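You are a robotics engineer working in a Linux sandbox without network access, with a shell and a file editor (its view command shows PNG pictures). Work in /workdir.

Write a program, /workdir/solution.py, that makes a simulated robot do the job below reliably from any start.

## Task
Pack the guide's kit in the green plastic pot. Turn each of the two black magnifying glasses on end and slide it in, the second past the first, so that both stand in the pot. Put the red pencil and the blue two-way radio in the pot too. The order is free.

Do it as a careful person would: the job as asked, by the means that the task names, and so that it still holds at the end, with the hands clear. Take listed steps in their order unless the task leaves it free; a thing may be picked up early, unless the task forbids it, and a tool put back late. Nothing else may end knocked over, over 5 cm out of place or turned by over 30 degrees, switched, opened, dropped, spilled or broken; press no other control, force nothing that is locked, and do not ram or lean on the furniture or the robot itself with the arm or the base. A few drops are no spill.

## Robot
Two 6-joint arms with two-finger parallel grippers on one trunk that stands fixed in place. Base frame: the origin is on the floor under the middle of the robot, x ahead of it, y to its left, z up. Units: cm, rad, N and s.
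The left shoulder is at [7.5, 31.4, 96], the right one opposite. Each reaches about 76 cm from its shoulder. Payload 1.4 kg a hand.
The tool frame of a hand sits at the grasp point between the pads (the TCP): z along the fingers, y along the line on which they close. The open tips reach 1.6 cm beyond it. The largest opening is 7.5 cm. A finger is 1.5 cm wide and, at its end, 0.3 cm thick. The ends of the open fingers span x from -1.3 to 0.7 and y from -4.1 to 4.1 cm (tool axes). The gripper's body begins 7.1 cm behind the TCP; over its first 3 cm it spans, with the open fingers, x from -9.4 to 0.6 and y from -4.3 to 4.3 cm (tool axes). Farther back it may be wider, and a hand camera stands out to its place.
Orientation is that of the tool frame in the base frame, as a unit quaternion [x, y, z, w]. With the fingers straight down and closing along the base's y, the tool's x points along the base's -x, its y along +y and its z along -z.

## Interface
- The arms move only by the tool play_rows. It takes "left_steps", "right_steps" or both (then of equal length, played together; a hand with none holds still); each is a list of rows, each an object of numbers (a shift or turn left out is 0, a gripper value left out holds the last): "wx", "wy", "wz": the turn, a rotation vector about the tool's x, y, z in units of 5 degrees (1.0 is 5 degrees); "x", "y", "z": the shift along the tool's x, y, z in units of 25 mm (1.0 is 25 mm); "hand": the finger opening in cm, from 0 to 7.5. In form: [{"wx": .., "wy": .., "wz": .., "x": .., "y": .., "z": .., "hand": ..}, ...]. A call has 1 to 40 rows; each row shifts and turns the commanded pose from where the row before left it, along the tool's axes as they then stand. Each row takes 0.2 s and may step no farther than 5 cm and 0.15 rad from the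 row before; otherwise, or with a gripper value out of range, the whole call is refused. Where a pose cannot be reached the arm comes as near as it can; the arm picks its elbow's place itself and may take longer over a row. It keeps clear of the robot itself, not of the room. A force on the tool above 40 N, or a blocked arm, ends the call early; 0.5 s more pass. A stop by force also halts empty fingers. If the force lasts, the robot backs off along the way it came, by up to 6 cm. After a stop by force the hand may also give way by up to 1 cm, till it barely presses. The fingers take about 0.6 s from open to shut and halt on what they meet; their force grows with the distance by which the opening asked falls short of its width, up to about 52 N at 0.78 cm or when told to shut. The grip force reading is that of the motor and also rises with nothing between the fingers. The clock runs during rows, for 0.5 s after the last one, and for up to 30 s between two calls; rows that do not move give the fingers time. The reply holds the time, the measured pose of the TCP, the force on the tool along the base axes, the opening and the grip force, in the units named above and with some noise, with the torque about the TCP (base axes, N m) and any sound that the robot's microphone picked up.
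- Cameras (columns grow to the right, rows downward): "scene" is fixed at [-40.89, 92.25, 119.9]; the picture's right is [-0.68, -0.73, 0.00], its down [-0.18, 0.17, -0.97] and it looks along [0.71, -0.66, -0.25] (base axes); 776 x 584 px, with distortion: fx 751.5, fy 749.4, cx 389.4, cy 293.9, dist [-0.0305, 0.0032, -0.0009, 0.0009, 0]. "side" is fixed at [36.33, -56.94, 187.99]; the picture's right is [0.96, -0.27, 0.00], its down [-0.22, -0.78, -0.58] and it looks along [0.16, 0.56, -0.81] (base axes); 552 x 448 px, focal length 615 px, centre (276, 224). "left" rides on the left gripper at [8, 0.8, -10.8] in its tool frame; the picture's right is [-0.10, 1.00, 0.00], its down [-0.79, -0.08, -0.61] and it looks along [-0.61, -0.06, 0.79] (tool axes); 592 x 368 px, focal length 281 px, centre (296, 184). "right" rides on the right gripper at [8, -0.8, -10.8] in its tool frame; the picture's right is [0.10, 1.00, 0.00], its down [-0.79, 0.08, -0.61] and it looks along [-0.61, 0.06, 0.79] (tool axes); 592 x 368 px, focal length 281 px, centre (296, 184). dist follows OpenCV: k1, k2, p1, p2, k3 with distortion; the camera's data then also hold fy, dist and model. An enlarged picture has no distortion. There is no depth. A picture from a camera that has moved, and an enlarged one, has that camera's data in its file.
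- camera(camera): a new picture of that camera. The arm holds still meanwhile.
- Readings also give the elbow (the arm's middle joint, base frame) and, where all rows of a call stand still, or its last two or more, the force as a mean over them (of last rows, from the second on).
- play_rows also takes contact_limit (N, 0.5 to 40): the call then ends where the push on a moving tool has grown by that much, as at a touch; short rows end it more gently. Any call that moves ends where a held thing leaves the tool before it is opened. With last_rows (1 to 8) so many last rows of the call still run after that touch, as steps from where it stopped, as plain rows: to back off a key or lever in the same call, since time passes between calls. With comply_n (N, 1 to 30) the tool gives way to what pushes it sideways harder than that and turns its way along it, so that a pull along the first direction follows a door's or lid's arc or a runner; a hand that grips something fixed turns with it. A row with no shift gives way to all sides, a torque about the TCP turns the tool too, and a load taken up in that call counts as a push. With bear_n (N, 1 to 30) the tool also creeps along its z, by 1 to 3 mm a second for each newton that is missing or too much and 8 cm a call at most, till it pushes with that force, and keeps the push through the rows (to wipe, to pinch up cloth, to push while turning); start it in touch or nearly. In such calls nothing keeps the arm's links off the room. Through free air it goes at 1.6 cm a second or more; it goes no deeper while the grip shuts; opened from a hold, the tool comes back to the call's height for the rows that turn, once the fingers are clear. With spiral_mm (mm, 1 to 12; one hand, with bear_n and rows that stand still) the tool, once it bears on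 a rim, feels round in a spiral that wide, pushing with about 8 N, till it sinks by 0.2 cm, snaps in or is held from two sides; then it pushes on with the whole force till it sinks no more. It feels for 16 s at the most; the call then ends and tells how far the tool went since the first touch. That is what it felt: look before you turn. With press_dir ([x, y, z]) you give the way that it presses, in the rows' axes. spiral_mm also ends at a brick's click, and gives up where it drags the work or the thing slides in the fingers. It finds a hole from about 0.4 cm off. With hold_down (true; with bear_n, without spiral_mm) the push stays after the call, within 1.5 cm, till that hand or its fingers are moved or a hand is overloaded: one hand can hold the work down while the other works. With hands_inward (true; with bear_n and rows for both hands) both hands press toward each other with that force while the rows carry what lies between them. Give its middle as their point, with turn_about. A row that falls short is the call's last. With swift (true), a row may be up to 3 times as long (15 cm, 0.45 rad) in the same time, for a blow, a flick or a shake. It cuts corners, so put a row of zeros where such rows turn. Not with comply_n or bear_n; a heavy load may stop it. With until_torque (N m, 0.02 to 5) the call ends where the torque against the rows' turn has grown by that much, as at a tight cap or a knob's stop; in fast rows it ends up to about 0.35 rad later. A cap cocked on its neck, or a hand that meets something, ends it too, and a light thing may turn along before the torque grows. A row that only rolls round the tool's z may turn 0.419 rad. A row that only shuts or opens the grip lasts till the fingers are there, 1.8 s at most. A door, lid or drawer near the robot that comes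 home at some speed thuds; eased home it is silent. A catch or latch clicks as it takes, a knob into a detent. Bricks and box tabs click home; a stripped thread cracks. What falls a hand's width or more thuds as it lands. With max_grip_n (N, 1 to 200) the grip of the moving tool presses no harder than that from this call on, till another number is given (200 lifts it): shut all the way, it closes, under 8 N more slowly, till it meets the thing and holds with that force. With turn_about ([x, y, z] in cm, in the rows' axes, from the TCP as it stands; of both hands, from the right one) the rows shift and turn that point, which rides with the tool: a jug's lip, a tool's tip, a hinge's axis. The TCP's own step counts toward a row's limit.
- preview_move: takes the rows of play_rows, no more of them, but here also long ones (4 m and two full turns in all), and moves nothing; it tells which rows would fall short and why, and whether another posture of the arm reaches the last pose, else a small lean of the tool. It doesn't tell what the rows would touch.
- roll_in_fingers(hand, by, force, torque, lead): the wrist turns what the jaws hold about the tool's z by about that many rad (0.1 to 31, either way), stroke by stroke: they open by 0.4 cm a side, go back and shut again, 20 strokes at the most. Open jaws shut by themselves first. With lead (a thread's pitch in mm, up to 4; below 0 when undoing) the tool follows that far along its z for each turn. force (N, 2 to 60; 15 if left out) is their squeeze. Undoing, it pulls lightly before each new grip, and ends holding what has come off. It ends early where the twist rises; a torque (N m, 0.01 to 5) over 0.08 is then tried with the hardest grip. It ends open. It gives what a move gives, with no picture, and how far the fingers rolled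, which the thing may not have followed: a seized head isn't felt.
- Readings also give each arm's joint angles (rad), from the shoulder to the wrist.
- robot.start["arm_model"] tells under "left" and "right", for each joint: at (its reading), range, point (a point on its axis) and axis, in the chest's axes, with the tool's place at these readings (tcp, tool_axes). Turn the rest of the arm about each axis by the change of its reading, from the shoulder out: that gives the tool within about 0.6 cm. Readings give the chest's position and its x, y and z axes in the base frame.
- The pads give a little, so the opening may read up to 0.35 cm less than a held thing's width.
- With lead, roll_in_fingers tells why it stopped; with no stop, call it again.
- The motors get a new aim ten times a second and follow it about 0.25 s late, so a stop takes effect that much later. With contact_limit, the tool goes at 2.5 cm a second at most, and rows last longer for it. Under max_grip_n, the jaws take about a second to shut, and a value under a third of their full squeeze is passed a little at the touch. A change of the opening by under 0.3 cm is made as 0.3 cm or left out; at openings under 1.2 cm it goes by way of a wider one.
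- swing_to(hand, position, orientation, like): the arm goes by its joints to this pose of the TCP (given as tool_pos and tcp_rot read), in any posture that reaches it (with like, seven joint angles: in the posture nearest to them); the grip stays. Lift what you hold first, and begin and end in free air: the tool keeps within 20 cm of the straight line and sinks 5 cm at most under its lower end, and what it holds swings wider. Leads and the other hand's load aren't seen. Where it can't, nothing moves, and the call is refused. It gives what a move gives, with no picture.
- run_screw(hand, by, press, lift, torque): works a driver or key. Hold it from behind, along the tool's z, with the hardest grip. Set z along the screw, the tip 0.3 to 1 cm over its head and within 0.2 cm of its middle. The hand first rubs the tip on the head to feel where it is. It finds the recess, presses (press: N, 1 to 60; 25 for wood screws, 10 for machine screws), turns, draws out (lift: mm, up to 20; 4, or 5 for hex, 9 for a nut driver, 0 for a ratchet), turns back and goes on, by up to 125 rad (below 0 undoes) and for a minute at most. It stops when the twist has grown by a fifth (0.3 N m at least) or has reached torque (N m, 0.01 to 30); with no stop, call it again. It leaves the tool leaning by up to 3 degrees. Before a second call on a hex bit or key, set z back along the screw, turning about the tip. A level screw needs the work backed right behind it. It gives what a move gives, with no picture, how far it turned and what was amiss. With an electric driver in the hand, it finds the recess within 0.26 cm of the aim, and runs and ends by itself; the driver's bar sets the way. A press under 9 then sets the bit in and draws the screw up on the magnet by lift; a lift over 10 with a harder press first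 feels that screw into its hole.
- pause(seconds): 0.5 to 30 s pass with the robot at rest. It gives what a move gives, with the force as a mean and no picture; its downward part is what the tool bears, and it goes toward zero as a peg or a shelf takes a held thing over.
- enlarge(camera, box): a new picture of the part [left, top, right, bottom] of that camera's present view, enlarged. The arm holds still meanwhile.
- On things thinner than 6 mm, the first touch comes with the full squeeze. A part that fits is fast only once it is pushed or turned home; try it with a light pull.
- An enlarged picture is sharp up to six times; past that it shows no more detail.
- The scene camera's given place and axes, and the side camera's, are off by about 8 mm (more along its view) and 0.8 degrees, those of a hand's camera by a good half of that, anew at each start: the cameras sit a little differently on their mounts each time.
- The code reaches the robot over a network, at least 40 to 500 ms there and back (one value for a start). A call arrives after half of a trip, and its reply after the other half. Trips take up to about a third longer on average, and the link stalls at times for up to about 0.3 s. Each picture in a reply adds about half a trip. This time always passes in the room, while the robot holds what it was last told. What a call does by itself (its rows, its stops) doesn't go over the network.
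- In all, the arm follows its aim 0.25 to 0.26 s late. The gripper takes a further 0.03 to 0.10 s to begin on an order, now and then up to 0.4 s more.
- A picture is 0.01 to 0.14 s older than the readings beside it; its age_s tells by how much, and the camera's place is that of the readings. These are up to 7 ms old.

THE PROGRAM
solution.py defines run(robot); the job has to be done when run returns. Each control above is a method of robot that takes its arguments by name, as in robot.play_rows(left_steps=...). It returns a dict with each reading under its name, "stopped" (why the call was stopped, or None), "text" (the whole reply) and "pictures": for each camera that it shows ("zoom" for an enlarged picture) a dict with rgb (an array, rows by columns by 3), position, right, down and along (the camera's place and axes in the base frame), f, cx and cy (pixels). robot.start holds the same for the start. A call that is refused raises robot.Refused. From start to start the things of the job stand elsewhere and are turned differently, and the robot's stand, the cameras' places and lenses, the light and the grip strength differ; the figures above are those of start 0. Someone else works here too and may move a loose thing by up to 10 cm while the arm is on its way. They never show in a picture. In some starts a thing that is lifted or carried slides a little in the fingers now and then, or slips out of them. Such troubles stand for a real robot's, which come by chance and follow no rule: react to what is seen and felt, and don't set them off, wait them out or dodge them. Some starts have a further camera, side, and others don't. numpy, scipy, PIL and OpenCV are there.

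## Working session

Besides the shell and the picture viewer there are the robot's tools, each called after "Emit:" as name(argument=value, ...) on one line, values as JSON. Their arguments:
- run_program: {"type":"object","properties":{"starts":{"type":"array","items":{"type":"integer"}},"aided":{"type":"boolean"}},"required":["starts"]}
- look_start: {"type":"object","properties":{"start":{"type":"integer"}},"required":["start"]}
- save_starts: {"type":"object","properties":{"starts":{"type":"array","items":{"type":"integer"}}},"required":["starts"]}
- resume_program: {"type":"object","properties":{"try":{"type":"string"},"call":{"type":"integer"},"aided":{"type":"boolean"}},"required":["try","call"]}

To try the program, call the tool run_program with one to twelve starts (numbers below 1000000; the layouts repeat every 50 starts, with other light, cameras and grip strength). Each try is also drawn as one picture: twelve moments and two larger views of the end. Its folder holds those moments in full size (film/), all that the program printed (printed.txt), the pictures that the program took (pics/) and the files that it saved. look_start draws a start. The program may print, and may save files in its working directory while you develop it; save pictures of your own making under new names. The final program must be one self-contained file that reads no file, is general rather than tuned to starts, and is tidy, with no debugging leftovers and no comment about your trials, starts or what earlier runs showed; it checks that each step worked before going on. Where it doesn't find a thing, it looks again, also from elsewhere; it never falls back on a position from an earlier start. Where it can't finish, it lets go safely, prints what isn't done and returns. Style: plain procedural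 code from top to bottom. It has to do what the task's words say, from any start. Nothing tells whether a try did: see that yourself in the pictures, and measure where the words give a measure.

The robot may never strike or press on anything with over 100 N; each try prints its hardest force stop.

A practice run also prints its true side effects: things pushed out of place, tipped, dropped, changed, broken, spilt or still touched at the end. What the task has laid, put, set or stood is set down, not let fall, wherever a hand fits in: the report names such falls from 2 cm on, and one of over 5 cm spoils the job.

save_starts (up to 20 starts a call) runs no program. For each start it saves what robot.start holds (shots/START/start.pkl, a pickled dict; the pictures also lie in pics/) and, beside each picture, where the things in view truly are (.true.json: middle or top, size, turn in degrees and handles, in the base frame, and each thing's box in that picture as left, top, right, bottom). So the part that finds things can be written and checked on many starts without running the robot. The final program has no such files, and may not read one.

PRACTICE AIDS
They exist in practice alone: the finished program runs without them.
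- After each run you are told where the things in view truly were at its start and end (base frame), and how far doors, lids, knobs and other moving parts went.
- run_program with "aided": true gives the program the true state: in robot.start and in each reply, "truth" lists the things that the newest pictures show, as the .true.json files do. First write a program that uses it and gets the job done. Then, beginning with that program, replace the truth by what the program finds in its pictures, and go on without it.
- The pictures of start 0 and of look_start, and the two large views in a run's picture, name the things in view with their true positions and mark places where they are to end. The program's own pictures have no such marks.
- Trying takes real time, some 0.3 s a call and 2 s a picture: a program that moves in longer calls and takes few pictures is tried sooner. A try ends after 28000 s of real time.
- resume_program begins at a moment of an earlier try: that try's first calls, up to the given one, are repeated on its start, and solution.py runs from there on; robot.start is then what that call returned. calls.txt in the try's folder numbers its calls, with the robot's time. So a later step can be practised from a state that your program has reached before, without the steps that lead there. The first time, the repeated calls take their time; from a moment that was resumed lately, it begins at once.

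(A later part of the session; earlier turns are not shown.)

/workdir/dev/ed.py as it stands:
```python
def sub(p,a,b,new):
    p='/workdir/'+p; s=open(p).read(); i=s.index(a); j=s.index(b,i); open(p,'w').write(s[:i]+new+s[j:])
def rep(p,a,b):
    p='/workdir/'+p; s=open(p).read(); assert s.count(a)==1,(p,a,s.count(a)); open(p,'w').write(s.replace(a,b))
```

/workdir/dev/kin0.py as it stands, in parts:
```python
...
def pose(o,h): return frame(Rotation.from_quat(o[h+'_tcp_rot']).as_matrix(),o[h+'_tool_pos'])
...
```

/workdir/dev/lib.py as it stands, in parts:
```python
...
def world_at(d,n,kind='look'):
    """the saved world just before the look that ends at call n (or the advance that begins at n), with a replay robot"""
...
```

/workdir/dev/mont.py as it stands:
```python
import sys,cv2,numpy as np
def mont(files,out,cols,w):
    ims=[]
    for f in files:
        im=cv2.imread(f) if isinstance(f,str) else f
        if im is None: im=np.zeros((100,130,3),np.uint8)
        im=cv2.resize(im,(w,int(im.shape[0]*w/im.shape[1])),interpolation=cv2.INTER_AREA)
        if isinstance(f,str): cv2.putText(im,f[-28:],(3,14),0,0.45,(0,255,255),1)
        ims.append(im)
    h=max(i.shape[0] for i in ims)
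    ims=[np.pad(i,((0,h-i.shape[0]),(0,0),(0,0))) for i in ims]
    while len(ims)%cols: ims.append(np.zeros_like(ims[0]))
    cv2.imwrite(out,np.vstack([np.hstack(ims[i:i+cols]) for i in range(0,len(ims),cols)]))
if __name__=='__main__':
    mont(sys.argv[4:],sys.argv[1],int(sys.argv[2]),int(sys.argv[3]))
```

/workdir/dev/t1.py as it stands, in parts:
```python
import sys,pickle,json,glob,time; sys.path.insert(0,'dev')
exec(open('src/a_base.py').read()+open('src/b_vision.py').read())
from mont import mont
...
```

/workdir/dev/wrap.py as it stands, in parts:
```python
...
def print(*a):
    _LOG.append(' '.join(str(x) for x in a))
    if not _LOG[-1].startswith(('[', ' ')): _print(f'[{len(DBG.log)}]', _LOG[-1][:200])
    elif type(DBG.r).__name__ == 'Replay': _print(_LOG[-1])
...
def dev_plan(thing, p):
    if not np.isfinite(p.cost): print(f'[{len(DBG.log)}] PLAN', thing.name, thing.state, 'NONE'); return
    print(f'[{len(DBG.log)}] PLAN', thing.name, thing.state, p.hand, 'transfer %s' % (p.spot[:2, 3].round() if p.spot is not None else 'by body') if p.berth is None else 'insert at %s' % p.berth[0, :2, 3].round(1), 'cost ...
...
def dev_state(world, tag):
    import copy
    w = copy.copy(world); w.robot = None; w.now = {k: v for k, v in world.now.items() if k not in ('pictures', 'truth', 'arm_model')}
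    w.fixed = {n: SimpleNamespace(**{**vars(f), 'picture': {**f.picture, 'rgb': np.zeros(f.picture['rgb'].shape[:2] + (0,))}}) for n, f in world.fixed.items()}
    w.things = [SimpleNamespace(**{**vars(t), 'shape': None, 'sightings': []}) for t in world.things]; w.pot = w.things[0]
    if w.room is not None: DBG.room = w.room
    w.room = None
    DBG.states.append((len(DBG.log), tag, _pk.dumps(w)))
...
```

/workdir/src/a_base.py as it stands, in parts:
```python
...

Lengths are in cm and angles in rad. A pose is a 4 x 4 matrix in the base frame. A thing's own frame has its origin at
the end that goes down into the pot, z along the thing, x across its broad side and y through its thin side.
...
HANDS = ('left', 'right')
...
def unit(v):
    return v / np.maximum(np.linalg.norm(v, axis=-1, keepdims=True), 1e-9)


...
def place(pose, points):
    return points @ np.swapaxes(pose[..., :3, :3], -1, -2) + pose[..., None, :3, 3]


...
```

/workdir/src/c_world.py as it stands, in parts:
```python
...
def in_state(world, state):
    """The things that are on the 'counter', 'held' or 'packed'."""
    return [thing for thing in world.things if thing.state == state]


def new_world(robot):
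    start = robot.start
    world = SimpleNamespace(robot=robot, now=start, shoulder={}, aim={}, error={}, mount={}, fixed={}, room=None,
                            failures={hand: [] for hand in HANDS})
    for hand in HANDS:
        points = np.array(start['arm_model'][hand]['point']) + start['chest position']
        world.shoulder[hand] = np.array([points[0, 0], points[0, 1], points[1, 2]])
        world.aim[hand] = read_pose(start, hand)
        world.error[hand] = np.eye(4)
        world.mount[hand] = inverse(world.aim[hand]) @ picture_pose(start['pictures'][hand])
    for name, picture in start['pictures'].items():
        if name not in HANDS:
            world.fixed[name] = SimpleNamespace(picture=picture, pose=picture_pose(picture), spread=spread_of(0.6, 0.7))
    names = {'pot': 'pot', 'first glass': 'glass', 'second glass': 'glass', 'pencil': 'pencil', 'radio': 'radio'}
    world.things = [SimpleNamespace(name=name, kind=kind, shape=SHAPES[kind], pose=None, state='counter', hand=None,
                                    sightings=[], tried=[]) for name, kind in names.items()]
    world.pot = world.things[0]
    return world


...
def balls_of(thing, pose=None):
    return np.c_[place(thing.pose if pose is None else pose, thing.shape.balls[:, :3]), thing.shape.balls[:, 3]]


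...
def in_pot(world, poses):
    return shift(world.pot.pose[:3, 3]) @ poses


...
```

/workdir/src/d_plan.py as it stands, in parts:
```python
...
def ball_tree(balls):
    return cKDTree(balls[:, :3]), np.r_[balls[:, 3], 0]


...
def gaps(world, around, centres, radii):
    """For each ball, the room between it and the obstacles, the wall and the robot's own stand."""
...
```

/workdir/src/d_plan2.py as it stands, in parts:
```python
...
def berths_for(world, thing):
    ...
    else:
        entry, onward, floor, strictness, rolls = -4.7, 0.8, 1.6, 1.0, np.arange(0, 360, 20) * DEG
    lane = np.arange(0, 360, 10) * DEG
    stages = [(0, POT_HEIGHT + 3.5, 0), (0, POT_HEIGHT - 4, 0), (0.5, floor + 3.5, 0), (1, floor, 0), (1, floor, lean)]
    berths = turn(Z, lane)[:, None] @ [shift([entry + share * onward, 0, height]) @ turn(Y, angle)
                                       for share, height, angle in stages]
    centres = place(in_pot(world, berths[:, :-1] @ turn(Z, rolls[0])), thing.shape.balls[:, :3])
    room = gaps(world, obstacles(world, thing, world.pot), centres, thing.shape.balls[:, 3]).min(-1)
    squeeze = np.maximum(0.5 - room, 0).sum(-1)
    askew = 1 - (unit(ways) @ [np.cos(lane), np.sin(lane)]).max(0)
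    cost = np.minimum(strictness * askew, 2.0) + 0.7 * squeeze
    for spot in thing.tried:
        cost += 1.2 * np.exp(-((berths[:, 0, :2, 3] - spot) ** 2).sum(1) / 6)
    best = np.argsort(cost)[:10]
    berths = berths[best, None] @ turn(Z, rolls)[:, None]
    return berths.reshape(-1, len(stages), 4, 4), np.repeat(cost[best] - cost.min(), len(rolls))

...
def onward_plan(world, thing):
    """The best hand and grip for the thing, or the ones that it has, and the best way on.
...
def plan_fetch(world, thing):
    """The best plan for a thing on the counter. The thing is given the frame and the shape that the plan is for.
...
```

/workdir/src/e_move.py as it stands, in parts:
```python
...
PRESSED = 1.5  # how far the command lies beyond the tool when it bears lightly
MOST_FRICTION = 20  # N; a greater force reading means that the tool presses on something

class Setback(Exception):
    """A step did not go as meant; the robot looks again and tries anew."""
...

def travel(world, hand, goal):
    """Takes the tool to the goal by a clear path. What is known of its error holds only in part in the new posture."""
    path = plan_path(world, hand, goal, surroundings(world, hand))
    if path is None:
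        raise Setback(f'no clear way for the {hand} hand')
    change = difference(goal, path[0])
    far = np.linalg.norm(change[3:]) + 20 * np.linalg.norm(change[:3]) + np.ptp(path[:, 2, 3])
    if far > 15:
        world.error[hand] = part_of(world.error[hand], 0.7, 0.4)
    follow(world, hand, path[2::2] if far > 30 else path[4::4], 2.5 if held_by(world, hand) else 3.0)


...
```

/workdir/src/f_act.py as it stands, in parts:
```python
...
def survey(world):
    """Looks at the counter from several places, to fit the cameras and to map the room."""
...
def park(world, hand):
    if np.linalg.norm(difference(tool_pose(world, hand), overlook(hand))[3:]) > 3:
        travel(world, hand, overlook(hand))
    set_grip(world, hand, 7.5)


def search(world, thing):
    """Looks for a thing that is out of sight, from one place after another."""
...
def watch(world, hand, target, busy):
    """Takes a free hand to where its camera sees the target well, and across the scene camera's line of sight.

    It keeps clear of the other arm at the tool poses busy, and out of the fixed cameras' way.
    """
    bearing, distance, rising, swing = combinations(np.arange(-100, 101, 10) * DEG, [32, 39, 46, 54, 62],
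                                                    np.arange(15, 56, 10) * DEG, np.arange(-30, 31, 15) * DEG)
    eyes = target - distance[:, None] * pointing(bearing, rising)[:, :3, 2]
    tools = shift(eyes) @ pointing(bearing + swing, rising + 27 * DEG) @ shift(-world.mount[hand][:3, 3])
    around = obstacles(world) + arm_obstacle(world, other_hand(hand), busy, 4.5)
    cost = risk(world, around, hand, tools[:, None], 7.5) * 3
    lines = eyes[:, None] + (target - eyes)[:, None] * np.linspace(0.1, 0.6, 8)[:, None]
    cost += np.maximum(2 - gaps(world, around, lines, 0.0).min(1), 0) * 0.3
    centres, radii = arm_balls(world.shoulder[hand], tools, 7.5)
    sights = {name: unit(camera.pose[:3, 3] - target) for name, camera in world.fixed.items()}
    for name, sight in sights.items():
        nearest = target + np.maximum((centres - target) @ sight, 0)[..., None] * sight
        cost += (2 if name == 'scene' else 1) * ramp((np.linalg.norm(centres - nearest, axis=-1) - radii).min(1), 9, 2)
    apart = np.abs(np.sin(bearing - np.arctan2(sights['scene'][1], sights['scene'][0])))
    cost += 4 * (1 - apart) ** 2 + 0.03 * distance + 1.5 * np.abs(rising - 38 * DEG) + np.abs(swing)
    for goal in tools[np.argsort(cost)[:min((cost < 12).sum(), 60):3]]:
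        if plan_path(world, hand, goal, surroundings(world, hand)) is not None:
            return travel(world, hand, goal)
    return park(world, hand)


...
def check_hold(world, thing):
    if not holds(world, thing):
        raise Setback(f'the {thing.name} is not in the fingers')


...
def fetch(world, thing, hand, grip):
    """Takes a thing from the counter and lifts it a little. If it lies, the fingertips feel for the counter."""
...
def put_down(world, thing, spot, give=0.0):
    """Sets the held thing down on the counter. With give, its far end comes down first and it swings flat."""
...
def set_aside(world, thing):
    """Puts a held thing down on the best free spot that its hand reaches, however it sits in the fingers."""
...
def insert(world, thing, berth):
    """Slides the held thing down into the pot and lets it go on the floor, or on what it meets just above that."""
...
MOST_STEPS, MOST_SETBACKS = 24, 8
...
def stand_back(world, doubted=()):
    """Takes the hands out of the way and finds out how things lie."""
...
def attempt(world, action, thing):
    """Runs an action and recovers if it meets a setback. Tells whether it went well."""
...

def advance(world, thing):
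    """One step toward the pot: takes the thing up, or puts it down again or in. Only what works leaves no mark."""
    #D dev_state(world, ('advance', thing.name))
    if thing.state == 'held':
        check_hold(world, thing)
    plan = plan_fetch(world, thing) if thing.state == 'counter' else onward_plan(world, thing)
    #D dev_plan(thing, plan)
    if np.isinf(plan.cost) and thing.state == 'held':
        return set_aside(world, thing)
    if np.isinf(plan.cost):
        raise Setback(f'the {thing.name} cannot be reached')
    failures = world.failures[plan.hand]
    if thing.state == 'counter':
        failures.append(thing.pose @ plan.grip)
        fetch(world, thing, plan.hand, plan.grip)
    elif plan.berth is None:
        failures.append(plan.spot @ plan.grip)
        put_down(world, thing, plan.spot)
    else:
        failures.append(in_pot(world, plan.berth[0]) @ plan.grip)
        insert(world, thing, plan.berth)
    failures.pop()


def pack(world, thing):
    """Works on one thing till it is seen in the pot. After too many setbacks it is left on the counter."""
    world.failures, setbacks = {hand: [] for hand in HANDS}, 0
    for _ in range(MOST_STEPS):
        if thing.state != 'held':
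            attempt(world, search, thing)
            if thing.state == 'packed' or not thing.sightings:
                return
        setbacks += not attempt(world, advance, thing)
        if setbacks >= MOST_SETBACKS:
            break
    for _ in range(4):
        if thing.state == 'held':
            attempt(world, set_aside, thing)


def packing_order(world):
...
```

View /workdir/dev/m1.png

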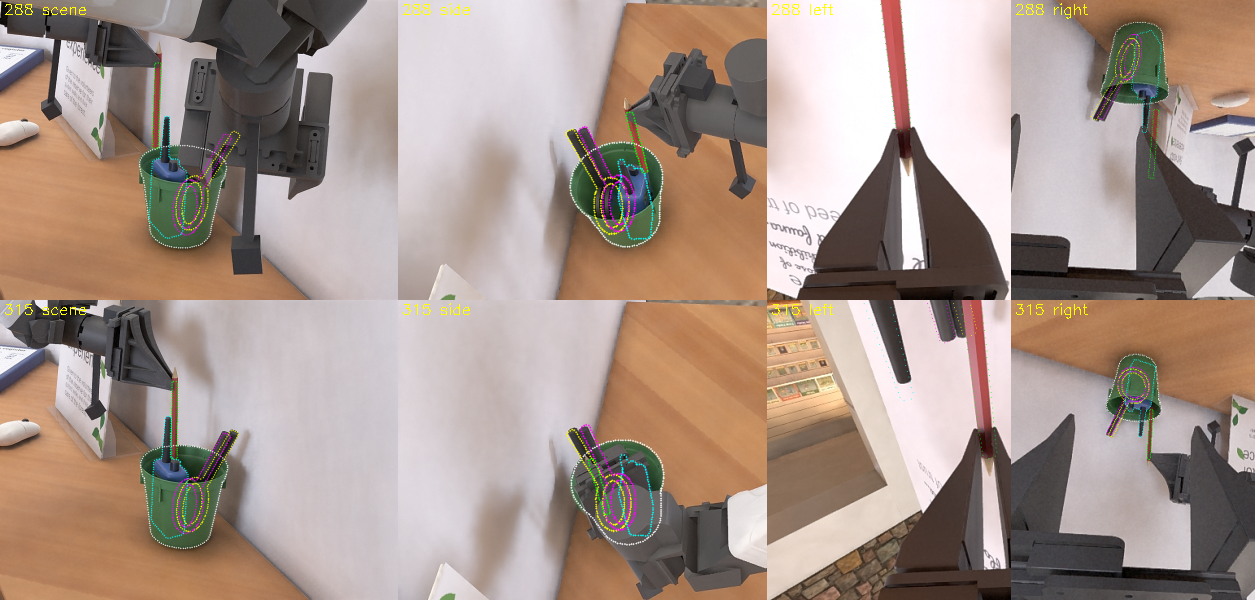

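```bash
cd /workdir && cat > dev/t30.py <<'EOF'
from lib import *
import re
rows=[]
for d in sorted(glob.glob('/workdir/runs/018_*')+glob.glob('/workdir/runs/02[2-9]_*')):
    L=open(d+'/log.txt').read().split('\n')
    for i,l in enumerate(L):
        m=re.match(r'\[(\d+)\] PLAN pencil held \w+ insert at \[\s*([-\d.]+)\s+([-\d.]+)\s*\]',l)
        if not m: continue
        rest=[]
        for x in L[i+1:]:
            if 'PLAN' in x: break
            rest.append(x)
        sb=[x for x in rest if 'Setback' in x]
        lags=[float(re.findall(r'[-\d.]+',x)[2]) for x in rest if 'step lag' in x]
        w,_=world_at(d,int(m[1]),'advance'); pot=w.pot.pose[:3,3]; r=w.things[4]
        if r.state!='packed': continue
        b=np.array([float(m[2]),float(m[3])]); rd=(place(r.pose,r.shape.hub[None])[0]-pot)[:2]
        ang=np.degrees(np.arccos(unit(b)@unit(rd)))
        t=w.things[3]
        pts=np.array([np.r_[unit(b)*rr,z] for rr,z in ((4.7,11.5),(4.7,8),(4.3,4.5),(3.9,1))])+pot
        g=[gaps(w,[ball_tree(np.vstack([balls_of(o) for o in os]))],pts,0.45) for os in ([r],w.things[1:3])]
        rows.append((ang,d[-12:],g[0].min(),g[1].min(),lags,sb[0][9:30] if sb else ''))
for r in sorted(rows): print('%3.0f %s radio %4.1f glass %4.1f'%r[:4],r[4],r[5])
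EOF
python3 dev/t30.py
```

```text
  0 /018_start42 radio  0.1 glass  3.4 [-0.1, 0.4, 0.2, -0.1] 
  0 /018_start41 radio  0.5 glass  1.9 [-1.7, 0.3, -0.3, 0.0] 
  3 /018_start34 radio -0.1 glass  3.0 [-3.7] something is in the w
  6 022_start149 radio -0.0 glass  3.5 [-0.5, -0.0, 0.1, 0.2] 
  9 022_start125 radio  0.2 glass  3.2 [0.1, -0.0, 0.1, 0.1] 
 14 023_start200 radio  0.1 glass  2.9 [-4.0] something is in the w
 48 /018_start34 radio -0.2 glass  2.7 [-0.7, 0.1, 0.2, -0.1] 
 67 022_start145 radio  0.4 glass  1.0 [-2.1, 0.1, 0.3, 0.1] 
 67 /018_start33 radio  0.5 glass  0.9 [-1.9, 0.5, 0.1, -0.2] 
 67 023_start247 radio  0.2 glass  1.8 [-1.6, 0.2, 0.3, -0.0] 
 68 022_start148 radio  0.3 glass  0.9 [-1.1, 0.2, 0.3, 0.1] 
 69 023_start231 radio  0.3 glass  0.9 [-1.8, 0.4, 0.1, 0.1] 
 70 022_start116 radio  0.4 glass  1.1 [0.4, -0.1, 0.2, -0.3] 
 70 /018_start36 radio  0.5 glass  1.0 [-1.4, 0.1, 0.1, 0.4] 
 71 023_start209 radio  0.6 glass  1.6 [-1.1, -0.0, -0.1, 0.3] 
 72 023_start234 radio  0.4 glass  0.6 [-1.8, 0.4, 0.2, -0.0] 
 73 023_start244 radio  0.3 glass  0.5 [-0.3, -0.2, 0.0, 0.1] 
 73 023_start214 radio  0.5 glass  1.2 [-1.6, 0.2, 0.3, -0.0] 
 73 023_start200 radio  0.5 glass  0.3 [-1.7, -3.3] something is in the w
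 74 023_start239 radio  0.9 glass  1.5 [-0.6, 0.0, 0.3, 0.0] 
 74 /018_start46 radio  0.5 glass  2.2 [-1.6, -0.1, 0.1, 0.0] 
 74 023_start220 radio  0.8 glass  1.8 [-0.5, 0.2, 0.0, 0.1] 
 76 022_start127 radio  0.7 glass  1.2 [-0.3, 0.1, 0.2, 0.3] 
 76 023_start237 radio  0.5 glass  1.0 [-0.5, 0.0, 0.2, 0.2] 
 77 022_start143 radio  0.7 glass  1.3 [-1.7, 0.2, 0.4, -0.0] 
 77 /018_start34 radio  0.5 glass  0.7 [-2.1, -3.4] something is in the w
 77 023_start230 radio  0.8 glass  0.9 [-1.5, 0.3, -0.2, -0.2] 
 78 023_start200 radio  1.1 glass  0.9 [-1.5, 0.2, 0.1, 0.1] 
 80 023_start203 radio  1.3 glass  1.2 [0.2, 0.0, 0.2, 0.3] 
 81 /018_start35 radio  0.9 glass  1.3 [-0.5, 0.1, 0.3, -0.0] 
 81 /018_start37 radio  0.7 glass  1.0 [-0.8, 0.0, 0.5, 0.3] 
 82 022_start112 radio  0.5 glass  1.9 [-1.3, 0.3, 0.2, 0.1] 
 83 022_start108 radio  1.1 glass  1.2 [-2.5, 0.4, 0.3, -0.2] 
 84 /018_start40 radio  0.8 glass  1.3 [-1.2, 0.1, 0.2, 0.0] 
 85 /018_start38 radio  1.0 glass  0.9 [-0.3, -0.1, 0.1, -0.1] 
 85 /018_start34 radio  0.8 glass  0.8 [-0.7, -3.2] something is in the w
 87 022_start101 radio  1.0 glass  0.9 [-0.3, -0.1, -0.0, 0.4] 
 91 022_start139 radio  1.7 glass  1.4 [-0.5, -0.0, -0.2, 0.2] 
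```

```bash
cd /workdir && cat > /tmp/e6.py <<'EOF'
import sys,re; sys.path.insert(0,'dev')
from ed import *
rep('src/d_plan2.py',"squeeze = np.maximum(0.5 - room, 0).sum(-1)","squeeze = np.maximum((1.2 if thing.kind == 'pencil' else 0.5) - room, 0).sum(-1)")
EOF
python3 /tmp/e6.py; cat > dev/t31.py <<'EOF'
from lib import *
import re
for d in sorted(glob.glob('/workdir/runs/018_*')+glob.glob('/workdir/runs/02[2-9]_*')):
    m=re.search(r'\[(\d+)\] PLAN pencil held \w+ insert at \[\s*([-\d.]+)\s+([-\d.]+)\s*\]',open(d+'/log.txt').read())
    if not m: continue
    w,_=world_at(d,int(m[1]),'advance'); pot=w.pot.pose[:3,3]; r=w.things[4]
    if r.state!='packed': continue
    p=onward_plan(w,w.things[3]); out=d[-9:]
    rd=(place(r.pose,r.shape.hub[None])[0]-pot)[:2]
    for b in (np.array([float(m[2]),float(m[3])]), None if p.berth is None else p.berth[0,:2,3]):
        if b is None: out+=' transfer'; continue
        pts=np.array([np.r_[unit(b)*rr,z] for rr,z in ((4.7,11.5),(4.7,8),(4.3,4.5),(3.9,1))])+pot
        g=[gaps(w,[ball_tree(np.vstack([balls_of(o) for o in os]))],pts,0.45).min() for os in ([r],w.things[1:3])]
        out+=' | %3.0f r%4.1f g%4.1f'%(np.degrees(np.arccos(unit(b)@unit(rd))),*g)
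    print(out,'%.1f'%p.cost)
EOF
python3 dev/t31.py | paste - - 
```

```text
8_start33 |  67 r 0.5 g 0.9 |  67 r 0.5 g 0.9 0.9	8_start34 |  77 r 0.5 g 0.7 |  77 r 0.5 g 0.7 1.2
8_start35 |  81 r 0.9 g 1.3 |  81 r 0.9 g 1.3 0.7	8_start36 |  70 r 0.5 g 1.0 |  70 r 0.5 g 1.0 0.9
8_start37 |  81 r 0.7 g 1.0 |  81 r 0.7 g 1.0 0.8	8_start38 |  85 r 1.0 g 0.9 |  84 r 1.0 g 0.9 1.1
8_start40 |  84 r 0.8 g 1.3 |  84 r 0.8 g 1.3 1.0	8_start41 |   0 r 0.5 g 1.9 |   0 r 0.4 g 1.9 1.1
8_start42 |   0 r 0.1 g 3.4 |  80 r 0.6 g 1.4 1.0	8_start46 |  74 r 0.5 g 2.2 |  84 r 1.0 g 1.8 0.7
_start101 |  87 r 1.0 g 0.9 |  88 r 1.0 g 0.9 1.0	_start108 |  83 r 1.1 g 1.2 |  83 r 1.1 g 1.2 1.2
_start112 |  82 r 0.5 g 1.9 |  92 r 0.9 g 1.4 0.8	_start116 |  70 r 0.4 g 1.1 |  70 r 0.4 g 1.1 1.5
_start125 |   9 r 0.2 g 3.2 |   8 r 0.2 g 3.2 1.5	_start127 |  76 r 0.7 g 1.2 |  76 r 0.7 g 1.2 1.2
_start139 |  91 r 1.7 g 1.4 |  91 r 1.7 g 1.4 0.8	_start143 |  77 r 0.7 g 1.3 |  77 r 0.7 g 1.3 1.1
_start145 |  67 r 0.4 g 1.0 |  77 r 0.6 g 0.7 0.8	_start148 |  68 r 0.3 g 0.9 |  68 r 0.3 g 0.9 1.3
_start149 |   6 r-0.0 g 3.5 |  76 r 0.6 g 1.5 1.0	_start200 |  14 r 0.1 g 2.9 |  84 r 1.1 g 0.8 1.4
_start203 |  80 r 1.3 g 1.2 |  81 r 1.3 g 1.2 0.8	_start209 |  71 r 0.6 g 1.6 |  81 r 0.9 g 1.0 1.2
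_start214 |  73 r 0.5 g 1.2 |  73 r 0.5 g 1.2 0.8	_start220 |  74 r 0.8 g 1.8 |  84 r 1.1 g 1.3 1.6
_start230 |  77 r 0.8 g 0.9 |  77 r 0.8 g 0.9 0.8	_start231 |  69 r 0.3 g 0.9 |  69 r 0.3 g 0.9 1.3
_start234 |  72 r 0.4 g 0.6 |  72 r 0.4 g 0.6 1.7	_start237 |  76 r 0.5 g 1.0 |  76 r 0.5 g 1.0 1.0
_start239 |  74 r 0.9 g 1.5 |  84 r 1.4 g 1.1 0.8	_start244 |  73 r 0.3 g 0.5 |  73 r 0.3 g 0.5 1.4
_start247 |  67 r 0.2 g 1.8 |  87 r 1.0 g 0.9 1.0	
```

```bash
cd /workdir && cat > dev/t32.py <<'EOF'
from lib import *
out=[]
for d in sorted(glob.glob('/workdir/runs/01[47]_*')+glob.glob('/workdir/runs/02[2-9]_*')):
    log=pickle.load(open(d+'/calls.pkl','rb')); F=[]
    for i,(n,k,o) in enumerate(log):
        if n=='play_rows' and not isinstance(o,str) and 'bear_n' not in k:
            h='left' if 'left_steps' in k else 'right'
            if 'hand' not in k[h+'_steps'][0]: F.append(np.linalg.norm(o[h+'_ft_force']))
    out.append(max(F))
print(np.sort(out).round(0))
EOF
python3 dev/t32.py; cat > /tmp/e7.py <<'EOF'
import sys,re; sys.path.insert(0,'dev')
from ed import *
rep('src/e_move.py',"MOST_FRICTION = 20 ","MOST_FRICTION = 24 ")
rep('src/f_act.py','''            return travel(world, hand, goal)
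    return park(world, hand)
''','''            travel(world, hand, goal)
            return
    park(world, hand)
''')
s=open('src/f_act.py').read()
i=s.index('def advance(')
s=s[:i]+'''def advance(world, thing):
    """One step toward the pot: takes the thing up, or puts it down again or in. A try that fails is remembered."""
    #D dev_state(world, ('advance', thing.name))
    if thing.state == 'held':
        check_hold(world, thing)
    plan = plan_fetch(world, thing) if thing.state == 'counter' else onward_plan(world, thing)
    #D dev_plan(thing, plan)
    failures = world.failures[plan.hand]
    if np.isinf(plan.cost):
        if thing.state == 'counter':
            raise Setback(f'the {thing.name} cannot be reached')
        set_aside(world, thing)
        return
    if thing.state == 'counter':
        failures.append(thing.pose @ plan.grip)
        fetch(world, thing, plan.hand, plan.grip)
    elif plan.berth is None:
        failures.append(plan.spot @ plan.grip)
        put_down(world, thing, plan.spot)
    else:
        failures.append(in_pot(world, plan.berth[0]) @ plan.grip)
        insert(world, thing, plan.berth)
    failures.pop()


def pack(world, thing):
    """Works on one thing till it is seen in the pot. After too many setbacks it is left on the counter."""
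    world.failures, setbacks = {hand: [] for hand in HANDS}, 0
    for _ in range(MOST_STEPS):
        setbacks += not attempt(world, advance, thing)
        if thing.state != 'held':
            attempt(world, search, thing)
        thing.done = thing.state == 'packed' and bool(thing.sightings)
        if thing.state == 'packed' or is_lost(thing) or setbacks >= MOST_SETBACKS:
            break
    for _ in range(4):
        if thing.state == 'held':
            attempt(world, set_aside, thing)


def is_lost(thing):
    return thing.state == 'counter' and not thing.sightings


def packing_order(world):
    """What is left to pack: the glasses, the easier one first, then the radio, then the pencil."""
    def rank(thing):
        ease = plan_fetch(world, thing).cost if thing.kind == 'glass' and thing.pose is not None else np.inf
        return ('glass', 'radio', 'pencil').index(thing.kind), ease

    return sorted((thing for thing in in_state(world, 'counter') if thing is not world.pot), key=rank)


def run(robot):
    world = new_world(robot)
    survey(world)
    attempt(world, search, world.pot)
    if is_lost(world.pot):
        print('Not done: the pot was not found.')
        return
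    for _ in range(2):
        order = packing_order(world)
        for thing in order:
            attempt(world, search, thing)
            if not is_lost(thing) and not in_state(world, 'held'):
                pack(world, thing)
        if order:
            stand_back(world, doubted=world.things)
    missing = [thing.name for thing in world.things[1:] if not (thing.done and thing.state == 'packed')]
    print('Not seen in the pot: ' + ', '.join(missing) if missing else 'The kit is packed.')
'''
open('src/f_act.py','w').write(s)
rep('src/c_world.py',"sightings=[], tried=[]) for name","sightings=[], tried=[], done=False) for name")
EOF
python3 /tmp/e7.py; python3 dev/build.py; python3 dev/lint.py
```

```text
[11. 11. 11. 12. 12. 12. 12. 12. 12. 12. 12. 13. 13. 13. 13. 13. 13. 13. 14. 14. 14. 14. 14. 14. 14. 14. 15. 15. 15. 15. 15. 15. 15. 16. 16. 16. 16. 16. 16. 16. 16. 16.
 17. 17. 17. 17. 17. 17.]
1733 lines
unused ['run'] dups set()
```

```bash
cd /workdir && cat > /tmp/e8.py <<'EOF'
import sys,re; sys.path.insert(0,'dev')
from ed import *
rep('src/f_act.py','''    missing = [thing.name for thing in world.things[1:] if not (thing.done and thing.state == 'packed')]
''','''    done = [thing.name for thing in in_state(world, 'packed') if thing.done or thing.sightings]
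    missing = [thing.name for thing in world.things if thing is not world.pot and thing.name not in done]
''')
rep('src/a_base.py','''Lengths are in cm''','''The robot finds the things by fitting their outlines to all of its cameras' pictures at once, which also tells where
its hands truly are. It takes each thing up, with a change of grip on the counter where one is needed, lines it up over
the pot while the other hand's camera watches, and slides it down. After a setback it looks again and plans anew.

Lengths are in cm''')
EOF
python3 /tmp/e8.py; python3 dev/build.py; python3 dev/lint.py; head -14 solution.py; grep -n "#" solution.py | cut -c1-140; md5sum solution.py; cp solution.py dev/final_1.py
```

```text
1738 lines
unused ['run'] dups set()
"""Pack two magnifying glasses, a two-way radio and a pencil into the green pot.

The robot finds the things by fitting their outlines to all of its cameras' pictures at once, which also tells where
its hands truly are. It takes each thing up, with a change of grip on the counter where one is needed, lines it up over
the pot while the other hand's camera watches, and slides it down. After a setback it looks again and plans anew.

Lengths are in cm and angles in rad. A pose is a 4 x 4 matrix in the base frame. A thing's own frame has its origin at
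the end that goes down into the pot, z along the thing, x across its broad side and y through its thin side.
"""
from contextlib import suppress
from types import SimpleNamespace

import cv2
import numpy as np
33:# ---------------------------------------------------------------- geometry
100:# ---------------------------------------------------------------- the things
173:# ---------------------------------------------------------------- the arms
234:# ---------------------------------------------------------------- pictures
240:EDGE_LOSS = 0.6  # pixels by which a colour ends short of a thing's outline
327:# ---------------------------------------------------------------- fitting shapes to pictures
533:# ---------------------------------------------------------------- what the robot knows
909:# ---------------------------------------------------------------- clearance and paths
1050:# ---------------------------------------------------------------- choosing grips and places
1236:# ---------------------------------------------------------------- moving
1239:PRESSED = 1.5  # how far the command lies beyond the tool when it bears lightly
1240:MOST_FRICTION = 24  # N; a greater force reading means that the tool presses on something
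1350:# ---------------------------------------------------------------- looking about
1428:# ---------------------------------------------------------------- taking and putting
1625:# ---------------------------------------------------------------- the job
96f77d161ee2d59bc69951098fe0a44e  solution.py
```

Emit:
run_program(starts=[1002,1106,1211,1313,1417,1521,1624,1728,1833,1936,2041,2146])

```text
start 1002: the program ran to its end; ended at 313 s after 228 calls; force stops 0; side effects: none; picture: runs/024_start1002/film.png
truly, at the start (base frame, cm): magnifying glass middle [42.0, 18.7, 70.6], turned -90.0 degrees; plastic plant pot middle [57.8, 3.9, 76.0], turned 163.0 degrees; magnifying glass middle [39.2, -3.3, 70.6], turned -55.0 degrees; coloured pencil middle [46.6, -30.3, 70.4], turned 57.0 degrees; two-way radio middle [60.0, -26.1, 79.2], turned -15.0 degrees; award certificate stand middle [56.0, 47.6, 92.0], turned -88.0 degrees; computer mouse middle [40.2, 47.6, 71.9], turned -60.0 degrees
truly, at the end (base frame, cm): magnifying glass middle [60.0, 6.7, 79.0], turned 63.0 degrees; plastic plant pot middle [58.2, 4.3, 76.0], turned 161.0 degrees; magnifying glass middle [61.4, 6.4, 79.0], turned 55.0 degrees; coloured pencil middle [59.0, 0.5, 77.4], turned 153.0 degrees; two-way radio middle [56.1, 3.8, 79.6], turned -76.0 degrees; award certificate stand middle [56.0, 47.6, 92.0], turned -88.0 degrees; computer mouse middle [40.2, 47.6, 71.9], turned -60.0 degrees
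truly, parts that move: binocular cupboard door turns from 0 (shut) to 100 (open) degrees: 0 at the start, 0 to 0 on the way, 0 at the end; magnifier cupboard door turns from 0 (shut) to 100 (open) degrees: 0 at the start, 0 to 0 on the way, 0 at the end
The kit is packed.

start 1106: the program ran to its end; ended at 391 s after 265 calls; force stops 0; side effects: none; picture: runs/024_start1106/film.png
truly, at the start (base frame, cm): magnifying glass middle [53.5, 24.5, 70.6], turned 167.0 degrees; plastic plant pot middle [61.3, -8.3, 76.0], turned -27.0 degrees; magnifying glass middle [40.8, 7.4, 70.6], turned -146.0 degrees; coloured pencil middle [39.1, -17.4, 70.4], turned 133.0 degrees; two-way radio middle [65.1, -28.1, 79.2], turned 109.0 degrees; computer mouse middle [45.2, 50.5, 71.9], turned -60.0 degrees; award certificate stand middle [61.0, 50.5, 92.0], turned -88.0 degrees
truly, at the end (base frame, cm): magnifying glass middle [64.7, -9.6, 79.1], turned -10.0 degrees; plastic plant pot middle [62.1, -8.8, 76.0], turned -29.0 degrees; magnifying glass middle [65.1, -10.9, 79.0], turned -13.0 degrees; coloured pencil middle [58.8, -10.9, 77.4], turned 71.0 degrees; two-way radio middle [60.9, -7.0, 79.6], turned 34.0 degrees; computer mouse middle [45.2, 50.5, 71.9], turned -60.0 degrees; award certificate stand middle [61.0, 50.5, 92.0], turned -88.0 degrees
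truly, parts that move: magnifier cupboard door turns from 0 (shut) to 100 (open) degrees: 0 at the start, 0 to 0 on the way, 0 at the end; binocular cupboard door turns from 0 (shut) to 100 (open) degrees: 0 at the start, 0 to 0 on the way, 0 at the end
Setback: right hand out of reach, approached as far as the arm can: row 16 (row 16: the arm can't take that pose from this posture; short by 2.1 cm and 0.07 rad)
The kit is packed.

start 1211: the program ran to its end; ended at 344 s after 230 calls; force stops 0; side effects: none; picture: runs/024_start1211/film.png
truly, at the start (base frame, cm): magnifying glass middle [51.5, 20.9, 70.6], turned -141.0 degrees; plastic plant pot middle [64.3, -8.6, 76.0], turned 178.0 degrees; magnifying glass middle [44.4, -2.1, 70.6], turned -104.0 degrees; coloured pencil middle [51.6, -30.2, 70.4], turned -11.0 degrees; two-way radio middle [68.6, -33.3, 79.2], turned -179.0 degrees; computer mouse middle [50.2, 47.6, 71.9], turned -60.0 degrees; award certificate stand middle [66.0, 47.6, 92.0], turned -88.0 degrees
truly, at the end (base frame, cm): magnifying glass middle [67.4, -8.7, 79.2], turned 4.0 degrees; plastic plant pot middle [64.8, -8.8, 76.0], turned 176.0 degrees; magnifying glass middle [67.8, -10.4, 79.3], turned -19.0 degrees; coloured pencil middle [61.8, -10.7, 77.4], turned 147.0 degrees; two-way radio middle [63.0, -7.5, 79.6], turned -125.0 degrees; computer mouse middle [50.2, 47.6, 71.9], turned -60.0 degrees; award certificate stand middle [66.0, 47.6, 92.0], turned -88.0 degrees
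truly, parts that move: binocular cupboard door turns from 0 (shut) to 100 (open) degrees: 0 at the start, 0 to 0 on the way, 0 at the end; magnifier cupboard door turns from 0 (shut) to 100 (open) degrees: 0 at the start, 0 to 0 on the way, 0 at the end
Setback: stopped in row 1 (left hand): the held thing left the tool; the commanded pose is now the measured one
The kit is packed.

start 1313: the program ran to its end; ended at 338 s after 252 calls; force stops 0; side effects: none; picture: runs/024_start1313/film.png
truly, at the start (base frame, cm): magnifying glass middle [40.4, 24.6, 70.6], turned 120.0 degrees; plastic plant pot middle [57.9, -10.7, 76.0], turned -89.0 degrees; magnifying glass middle [37.9, 4.2, 70.6], turned 144.0 degrees; coloured pencil middle [38.6, -12.2, 70.4], turned -93.0 degrees; two-way radio middle [47.5, -29.9, 79.2], turned 40.0 degrees; award certificate stand middle [56.0, 50.3, 92.0], turned -88.0 degrees; computer mouse middle [40.2, 50.3, 71.9], turned -60.0 degrees
truly, at the end (base frame, cm): magnifying glass middle [59.9, -8.4, 79.0], turned 55.0 degrees; plastic plant pot middle [58.0, -10.4, 76.0], turned -90.0 degrees; magnifying glass middle [61.3, -9.6, 79.3], turned 18.0 degrees; coloured pencil middle [57.3, -14.1, 77.4], turned 158.0 degrees; two-way radio middle [55.8, -10.9, 79.6], turned 101.0 degrees; award certificate stand middle [56.0, 50.3, 92.0], turned -88.0 degrees; computer mouse middle [40.2, 50.3, 71.9], turned -60.0 degrees
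truly, parts that move: magnifier cupboard door turns from 0 (shut) to 100 (open) degrees: 0 at the start, 0 to 0 on the way, 0 at the end; binocular cupboard door turns from 0 (shut) to 100 (open) degrees: 0 at the start, 0 to 0 on the way, 0 at the end
The kit is packed.

start 1417: the program ran to its end; ended at 392 s after 279 calls; force stops 0; side effects: none; picture: runs/024_start1417/film.png
truly, at the start (base frame, cm): magnifying glass middle [50.5, 26.6, 70.6], turned -84.0 degrees; plastic plant pot middle [66.8, 1.5, 76.0], turned 3.0 degrees; magnifying glass middle [43.7, 6.1, 70.6], turned -90.0 degrees; coloured pencil middle [51.5, -20.5, 70.4], turned -48.0 degrees; two-way radio middle [61.7, -11.5, 79.2], turned -106.0 degrees; computer mouse middle [45.4, 53.0, 71.9], turned -60.0 degrees; award certificate stand middle [61.2, 53.0, 92.0], turned -88.0 degrees
truly, at the end (base frame, cm): magnifying glass middle [70.5, 0.6, 79.4], turned -10.0 degrees; plastic plant pot middle [67.5, 1.4, 76.0], turned 3.0 degrees; magnifying glass middle [69.9, 2.3, 79.1], turned 30.0 degrees; coloured pencil middle [64.7, -1.4, 77.4], turned 10.0 degrees; two-way radio middle [65.4, 2.1, 79.6], turned -109.0 degrees; computer mouse middle [45.4, 53.0, 71.9], turned -60.0 degrees; award certificate stand middle [61.2, 53.0, 92.0], turned -88.0 degrees
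truly, parts that move: magnifier cupboard door turns from 0 (shut) to 100 (open) degrees: 0 at the start, 0 to 0 on the way, 0 at the end; binocular cupboard door turns from 0 (shut) to 100 (open) degrees: 0 at the start, 0 to 0 on the way, 0 at the end
Setback: the second glass is not in the fingers
The kit is packed.

start 1521: the program ran to its end; ended at 417 s after 276 calls; force stops 0; side effects: none; picture: runs/024_start1521/film.png
truly, at the start (base frame, cm): magnifying glass middle [58.0, 29.8, 70.6], turned -117.0 degrees; plastic plant pot middle [62.3, 7.9, 76.0], turned -69.0 degrees; magnifying glass middle [40.3, 9.3, 70.6], turned -173.0 degrees; coloured pencil middle [58.6, -8.9, 70.4], turned -79.0 degrees; two-way radio middle [48.6, -19.7, 79.2], turned 29.0 degrees; computer mouse middle [45.2, 59.7, 71.9], turned -60.0 degrees; award certificate stand middle [61.0, 59.7, 92.0], turned -88.0 degrees
truly, at the end (base frame, cm): magnifying glass middle [66.6, 6.8, 79.3], turned -27.0 degrees; plastic plant pot middle [63.4, 8.0, 76.0], turned -72.0 degrees; magnifying glass middle [65.8, 8.7, 79.2], turned 18.0 degrees; coloured pencil middle [62.5, 3.2, 77.4], turned 164.0 degrees; two-way radio middle [61.3, 8.7, 79.6], turned 72.0 degrees; computer mouse middle [45.2, 59.7, 71.9], turned -60.0 degrees; award certificate stand middle [61.0, 59.7, 92.0], turned -88.0 degrees
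truly, parts that move: magnifier cupboard door turns from 0 (shut) to 100 (open) degrees: 0 at the start, 0 to 0 on the way, 0 at the end; binocular cupboard door turns from 0 (shut) to 100 (open) degrees: 0 at the start, 0 to 0 on the way, 0 at the end
The kit is packed.

start 1624: the program ran to its end; ended at 408 s after 295 calls; force stops 0; side effects: none; picture: runs/024_start1624/film.png
truly, at the start (base frame, cm): magnifying glass middle [57.7, 20.6, 70.6], turned -88.0 degrees; plastic plant pot middle [69.7, -5.3, 76.0], turned 122.0 degrees; magnifying glass middle [44.2, 1.0, 70.6], turned -90.0 degrees; coloured pencil middle [47.5, -27.8, 70.4], turned -83.0 degrees; two-way radio middle [55.0, -20.8, 79.2], turned 125.0 degrees; computer mouse middle [45.9, 48.0, 71.9], turned -60.0 degrees; award certificate stand middle [61.7, 48.0, 92.0], turned -88.0 degrees
truly, at the end (base frame, cm): magnifying glass middle [72.3, -6.6, 79.0], turned -9.0 degrees; plastic plant pot middle [69.9, -5.3, 76.0], turned 121.0 degrees; magnifying glass middle [71.2, -8.9, 79.0], turned -91.0 degrees; coloured pencil middle [66.5, -7.4, 77.4], turned 131.0 degrees; two-way radio middle [68.4, -3.6, 79.6], turned 41.0 degrees; computer mouse middle [45.9, 48.0, 71.9], turned -60.0 degrees; award certificate stand middle [61.7, 48.0, 92.0], turned -88.0 degrees
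truly, parts that move: binocular cupboard door turns from 0 (shut) to 100 (open) degrees: 0 at the start, 0 to 0 on the way, 0 at the end; magnifier cupboard door turns from 0 (shut) to 100 (open) degrees: 0 at the start, 0 to 0 on the way, 0 at the end
Setback: the pencil is not in the fingers
The kit is packed.

start 1728: the program ran to its end; ended at 338 s after 230 calls; force stops 0; side effects: none; picture: runs/024_start1728/film.png
truly, at the start (base frame, cm): magnifying glass middle [47.0, 39.9, 70.6], turned -88.0 degrees; plastic plant pot middle [64.3, 19.1, 76.0], turned -163.0 degrees; magnifying glass middle [41.1, 15.7, 70.6], turned -68.0 degrees; coloured pencil middle [49.3, -13.2, 70.4], turned -76.0 degrees; two-way radio middle [59.3, -5.1, 79.2], turned -27.0 degrees
truly, at the end (base frame, cm): magnifying glass middle [66.9, 19.5, 79.1], turned 3.0 degrees; plastic plant pot middle [64.4, 19.2, 76.0], turned -163.0 degrees; magnifying glass middle [66.2, 22.1, 79.3], turned 67.0 degrees; coloured pencil middle [61.0, 21.1, 77.4], turned 31.0 degrees; two-way radio middle [63.0, 17.5, 79.6], turned -39.0 degrees
truly, parts that move: magnifier cupboard door turns from 0 (shut) to 100 (open) degrees: 0 at the start, 0 to 0 on the way, 0 at the end; binocular cupboard door turns from 0 (shut) to 100 (open) degrees: 0 at the start, 0 to 0 on the way, 0 at the end
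The kit is packed.

start 1833: the program ran to its end; ended at 336 s after 257 calls; force stops 0; side effects: none; picture: runs/024_start1833/film.png
truly, at the start (base frame, cm): magnifying glass middle [55.3, 27.3, 70.6], turned 5.0 degrees; plastic plant pot middle [64.7, -1.0, 76.0], turned 157.0 degrees; magnifying glass middle [43.5, 10.3, 70.6], turned -90.0 degrees; coloured pencil middle [52.8, -13.9, 70.4], turned 8.0 degrees; two-way radio middle [59.8, -18.3, 79.2], turned -111.0 degrees; computer mouse middle [45.2, 57.3, 71.9], turned -60.0 degrees; award certificate stand middle [61.0, 57.3, 92.0], turned -88.0 degrees
truly, at the end (base frame, cm): magnifying glass middle [65.9, -3.1, 79.4], turned -73.0 degrees; plastic plant pot middle [65.0, -1.3, 76.0], turned 157.0 degrees; magnifying glass middle [66.7, -4.0, 79.4], turned -67.0 degrees; coloured pencil middle [61.8, -3.2, 77.4], turned 88.0 degrees; two-way radio middle [63.6, 0.4, 79.6], turned -139.0 degrees; computer mouse middle [45.2, 57.3, 71.9], turned -60.0 degrees; award certificate stand middle [61.0, 57.3, 92.0], turned -88.0 degrees
truly, parts that move: magnifier cupboard door turns from 0 (shut) to 100 (open) degrees: 0 at the start, 0 to 0 on the way, 0 at the end; binocular cupboard door turns from 0 (shut) to 100 (open) degrees: 0 at the start, 0 to 0 on the way, 0 at the end
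Setback: stopped in row 3 (left hand): the arm was blocked; the commanded pose is now the measured one
The kit is packed.

start 1936: the program ran to its end; ended at 344 s after 228 calls; force stops 0; side effects: none; picture: runs/024_start1936/film.png
truly, at the start (base frame, cm): magnifying glass middle [44.2, 37.6, 70.6], turned -11.0 degrees; plastic plant pot middle [57.5, 2.2, 76.0], turned 155.0 degrees; magnifying glass middle [34.1, 14.3, 70.6], turned -95.0 degrees; coloured pencil middle [47.1, -16.0, 70.4], turned 67.0 degrees; two-way radio middle [51.4, -25.8, 79.2], turned 29.0 degrees
truly, at the end (base frame, cm): magnifying glass middle [59.0, 1.7, 79.5], turned -29.0 degrees; plastic plant pot middle [57.5, 2.2, 76.0], turned 154.0 degrees; magnifying glass middle [59.9, 0.9, 79.5], turned -31.0 degrees; coloured pencil middle [55.2, -1.0, 77.4], turned 171.0 degrees; two-way radio middle [55.7, 3.2, 79.6], turned 57.0 degrees; award certificate stand middle [56.0, 62.7, 92.0], turned -88.0 degrees; computer mouse middle [40.2, 62.7, 71.9], turned -60.0 degrees
truly, parts that move: magnifier cupboard door turns from 0 (shut) to 100 (open) degrees: 0 at the start, 0 to 0 on the way, 0 at the end; binocular cupboard door turns from 0 (shut) to 100 (open) degrees: 0 at the start, 0 to 0 on the way, 0 at the end
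The kit is packed.

start 2041: the program ran to its end; ended at 410 s after 288 calls; force stops 0; side effects: none; picture: runs/024_start2041/film.png
truly, at the start (base frame, cm): magnifying glass middle [43.6, 39.2, 70.6], turned -165.0 degrees; plastic plant pot middle [59.6, 5.0, 76.0], turned -116.0 degrees; magnifying glass middle [41.4, 23.3, 70.6], turned -179.0 degrees; coloured pencil middle [39.1, 3.8, 70.4], turned -20.0 degrees; two-way radio middle [64.9, -19.9, 79.2], turned -53.0 degrees
truly, at the end (base frame, cm): magnifying glass middle [62.3, 5.4, 79.0], turned -10.0 degrees; plastic plant pot middle [59.5, 5.1, 76.0], turned -116.0 degrees; magnifying glass middle [62.0, 8.0, 79.0], turned 71.0 degrees; coloured pencil middle [57.2, 8.1, 77.4], turned 131.0 degrees; two-way radio middle [57.6, 3.9, 79.6], turned -59.0 degrees
truly, parts that move: magnifier cupboard door turns from 0 (shut) to 100 (open) degrees: 0 at the start, 0 to 0 on the way, 0 at the end; reference book cupboard door turns from 0 (shut) to 100 (open) degrees: 0 at the start, 0 to 0 on the way, 0 at the end; binocular cupboard door turns from 0 (shut) to 100 (open) degrees: 0 at the start, 0 to 0 on the way, 0 at the end
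Setback: the pencil is not in the fingers
Setback: stopped in row 4 (left hand): the held thing left the tool; the commanded pose is now the measured one
The kit is packed.

start 2146: the program ran to its end; ended at 359 s after 251 calls; force stops 0; side effects: none; picture: runs/024_start2146/film.png
truly, at the start (base frame, cm): magnifying glass middle [42.9, 38.6, 70.6], turned 173.0 degrees; plastic plant pot middle [62.4, 20.1, 76.0], turned -58.0 degrees; magnifying glass middle [43.5, 17.2, 70.6], turned -90.0 degrees; coloured pencil middle [42.2, -8.5, 70.4], turned -18.0 degrees; two-way radio middle [59.2, -4.6, 79.2], turned 177.0 degrees
truly, at the end (base frame, cm): magnifying glass middle [66.0, 20.9, 79.1], turned 5.0 degrees; plastic plant pot middle [63.2, 20.4, 76.0], turned -55.0 degrees; magnifying glass middle [65.4, 23.0, 79.4], turned 54.0 degrees; coloured pencil middle [59.0, 22.8, 77.4], turned -130.0 degrees; two-way radio middle [61.8, 18.7, 79.6], turned 140.0 degrees
truly, parts that move: magnifier cupboard door turns from 0 (shut) to 100 (open) degrees: 0 at the start, 0 to 0 on the way, 0 at the end; binocular cupboard door turns from 0 (shut) to 100 (open) degrees: 0 at the start, 0 to 0 on the way, 0 at the end; reference book cupboard door turns from 0 (shut) to 100 (open) degrees: 0 at the start, 0 to 0 on the way, 0 at the end
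Setback: the first glass has been moved
The kit is packed.
```

```bash
cd /workdir && md5sum solution.py && python3 dev/lint.py; ls runs | tail -15; ls runs/024_start1833; cat runs/024_start1833/printed.txt; grep -n -i "block" runs/024_start1833/calls.txt
```

```text
96f77d161ee2d59bc69951098fe0a44e  solution.py
unused ['run'] dups set()
023_start239
023_start244
023_start247
024_start1002
024_start1106
024_start1211
024_start1313
024_start1417
024_start1521
024_start1624
024_start1728
024_start1833
024_start1936
024_start2041
024_start2146
calls.txt
film
film.png
pics
printed.txt
solution.py
Setback: stopped in row 3 (left hand): the arm was blocked; the commanded pose is now the measured one
The kit is packed.
```

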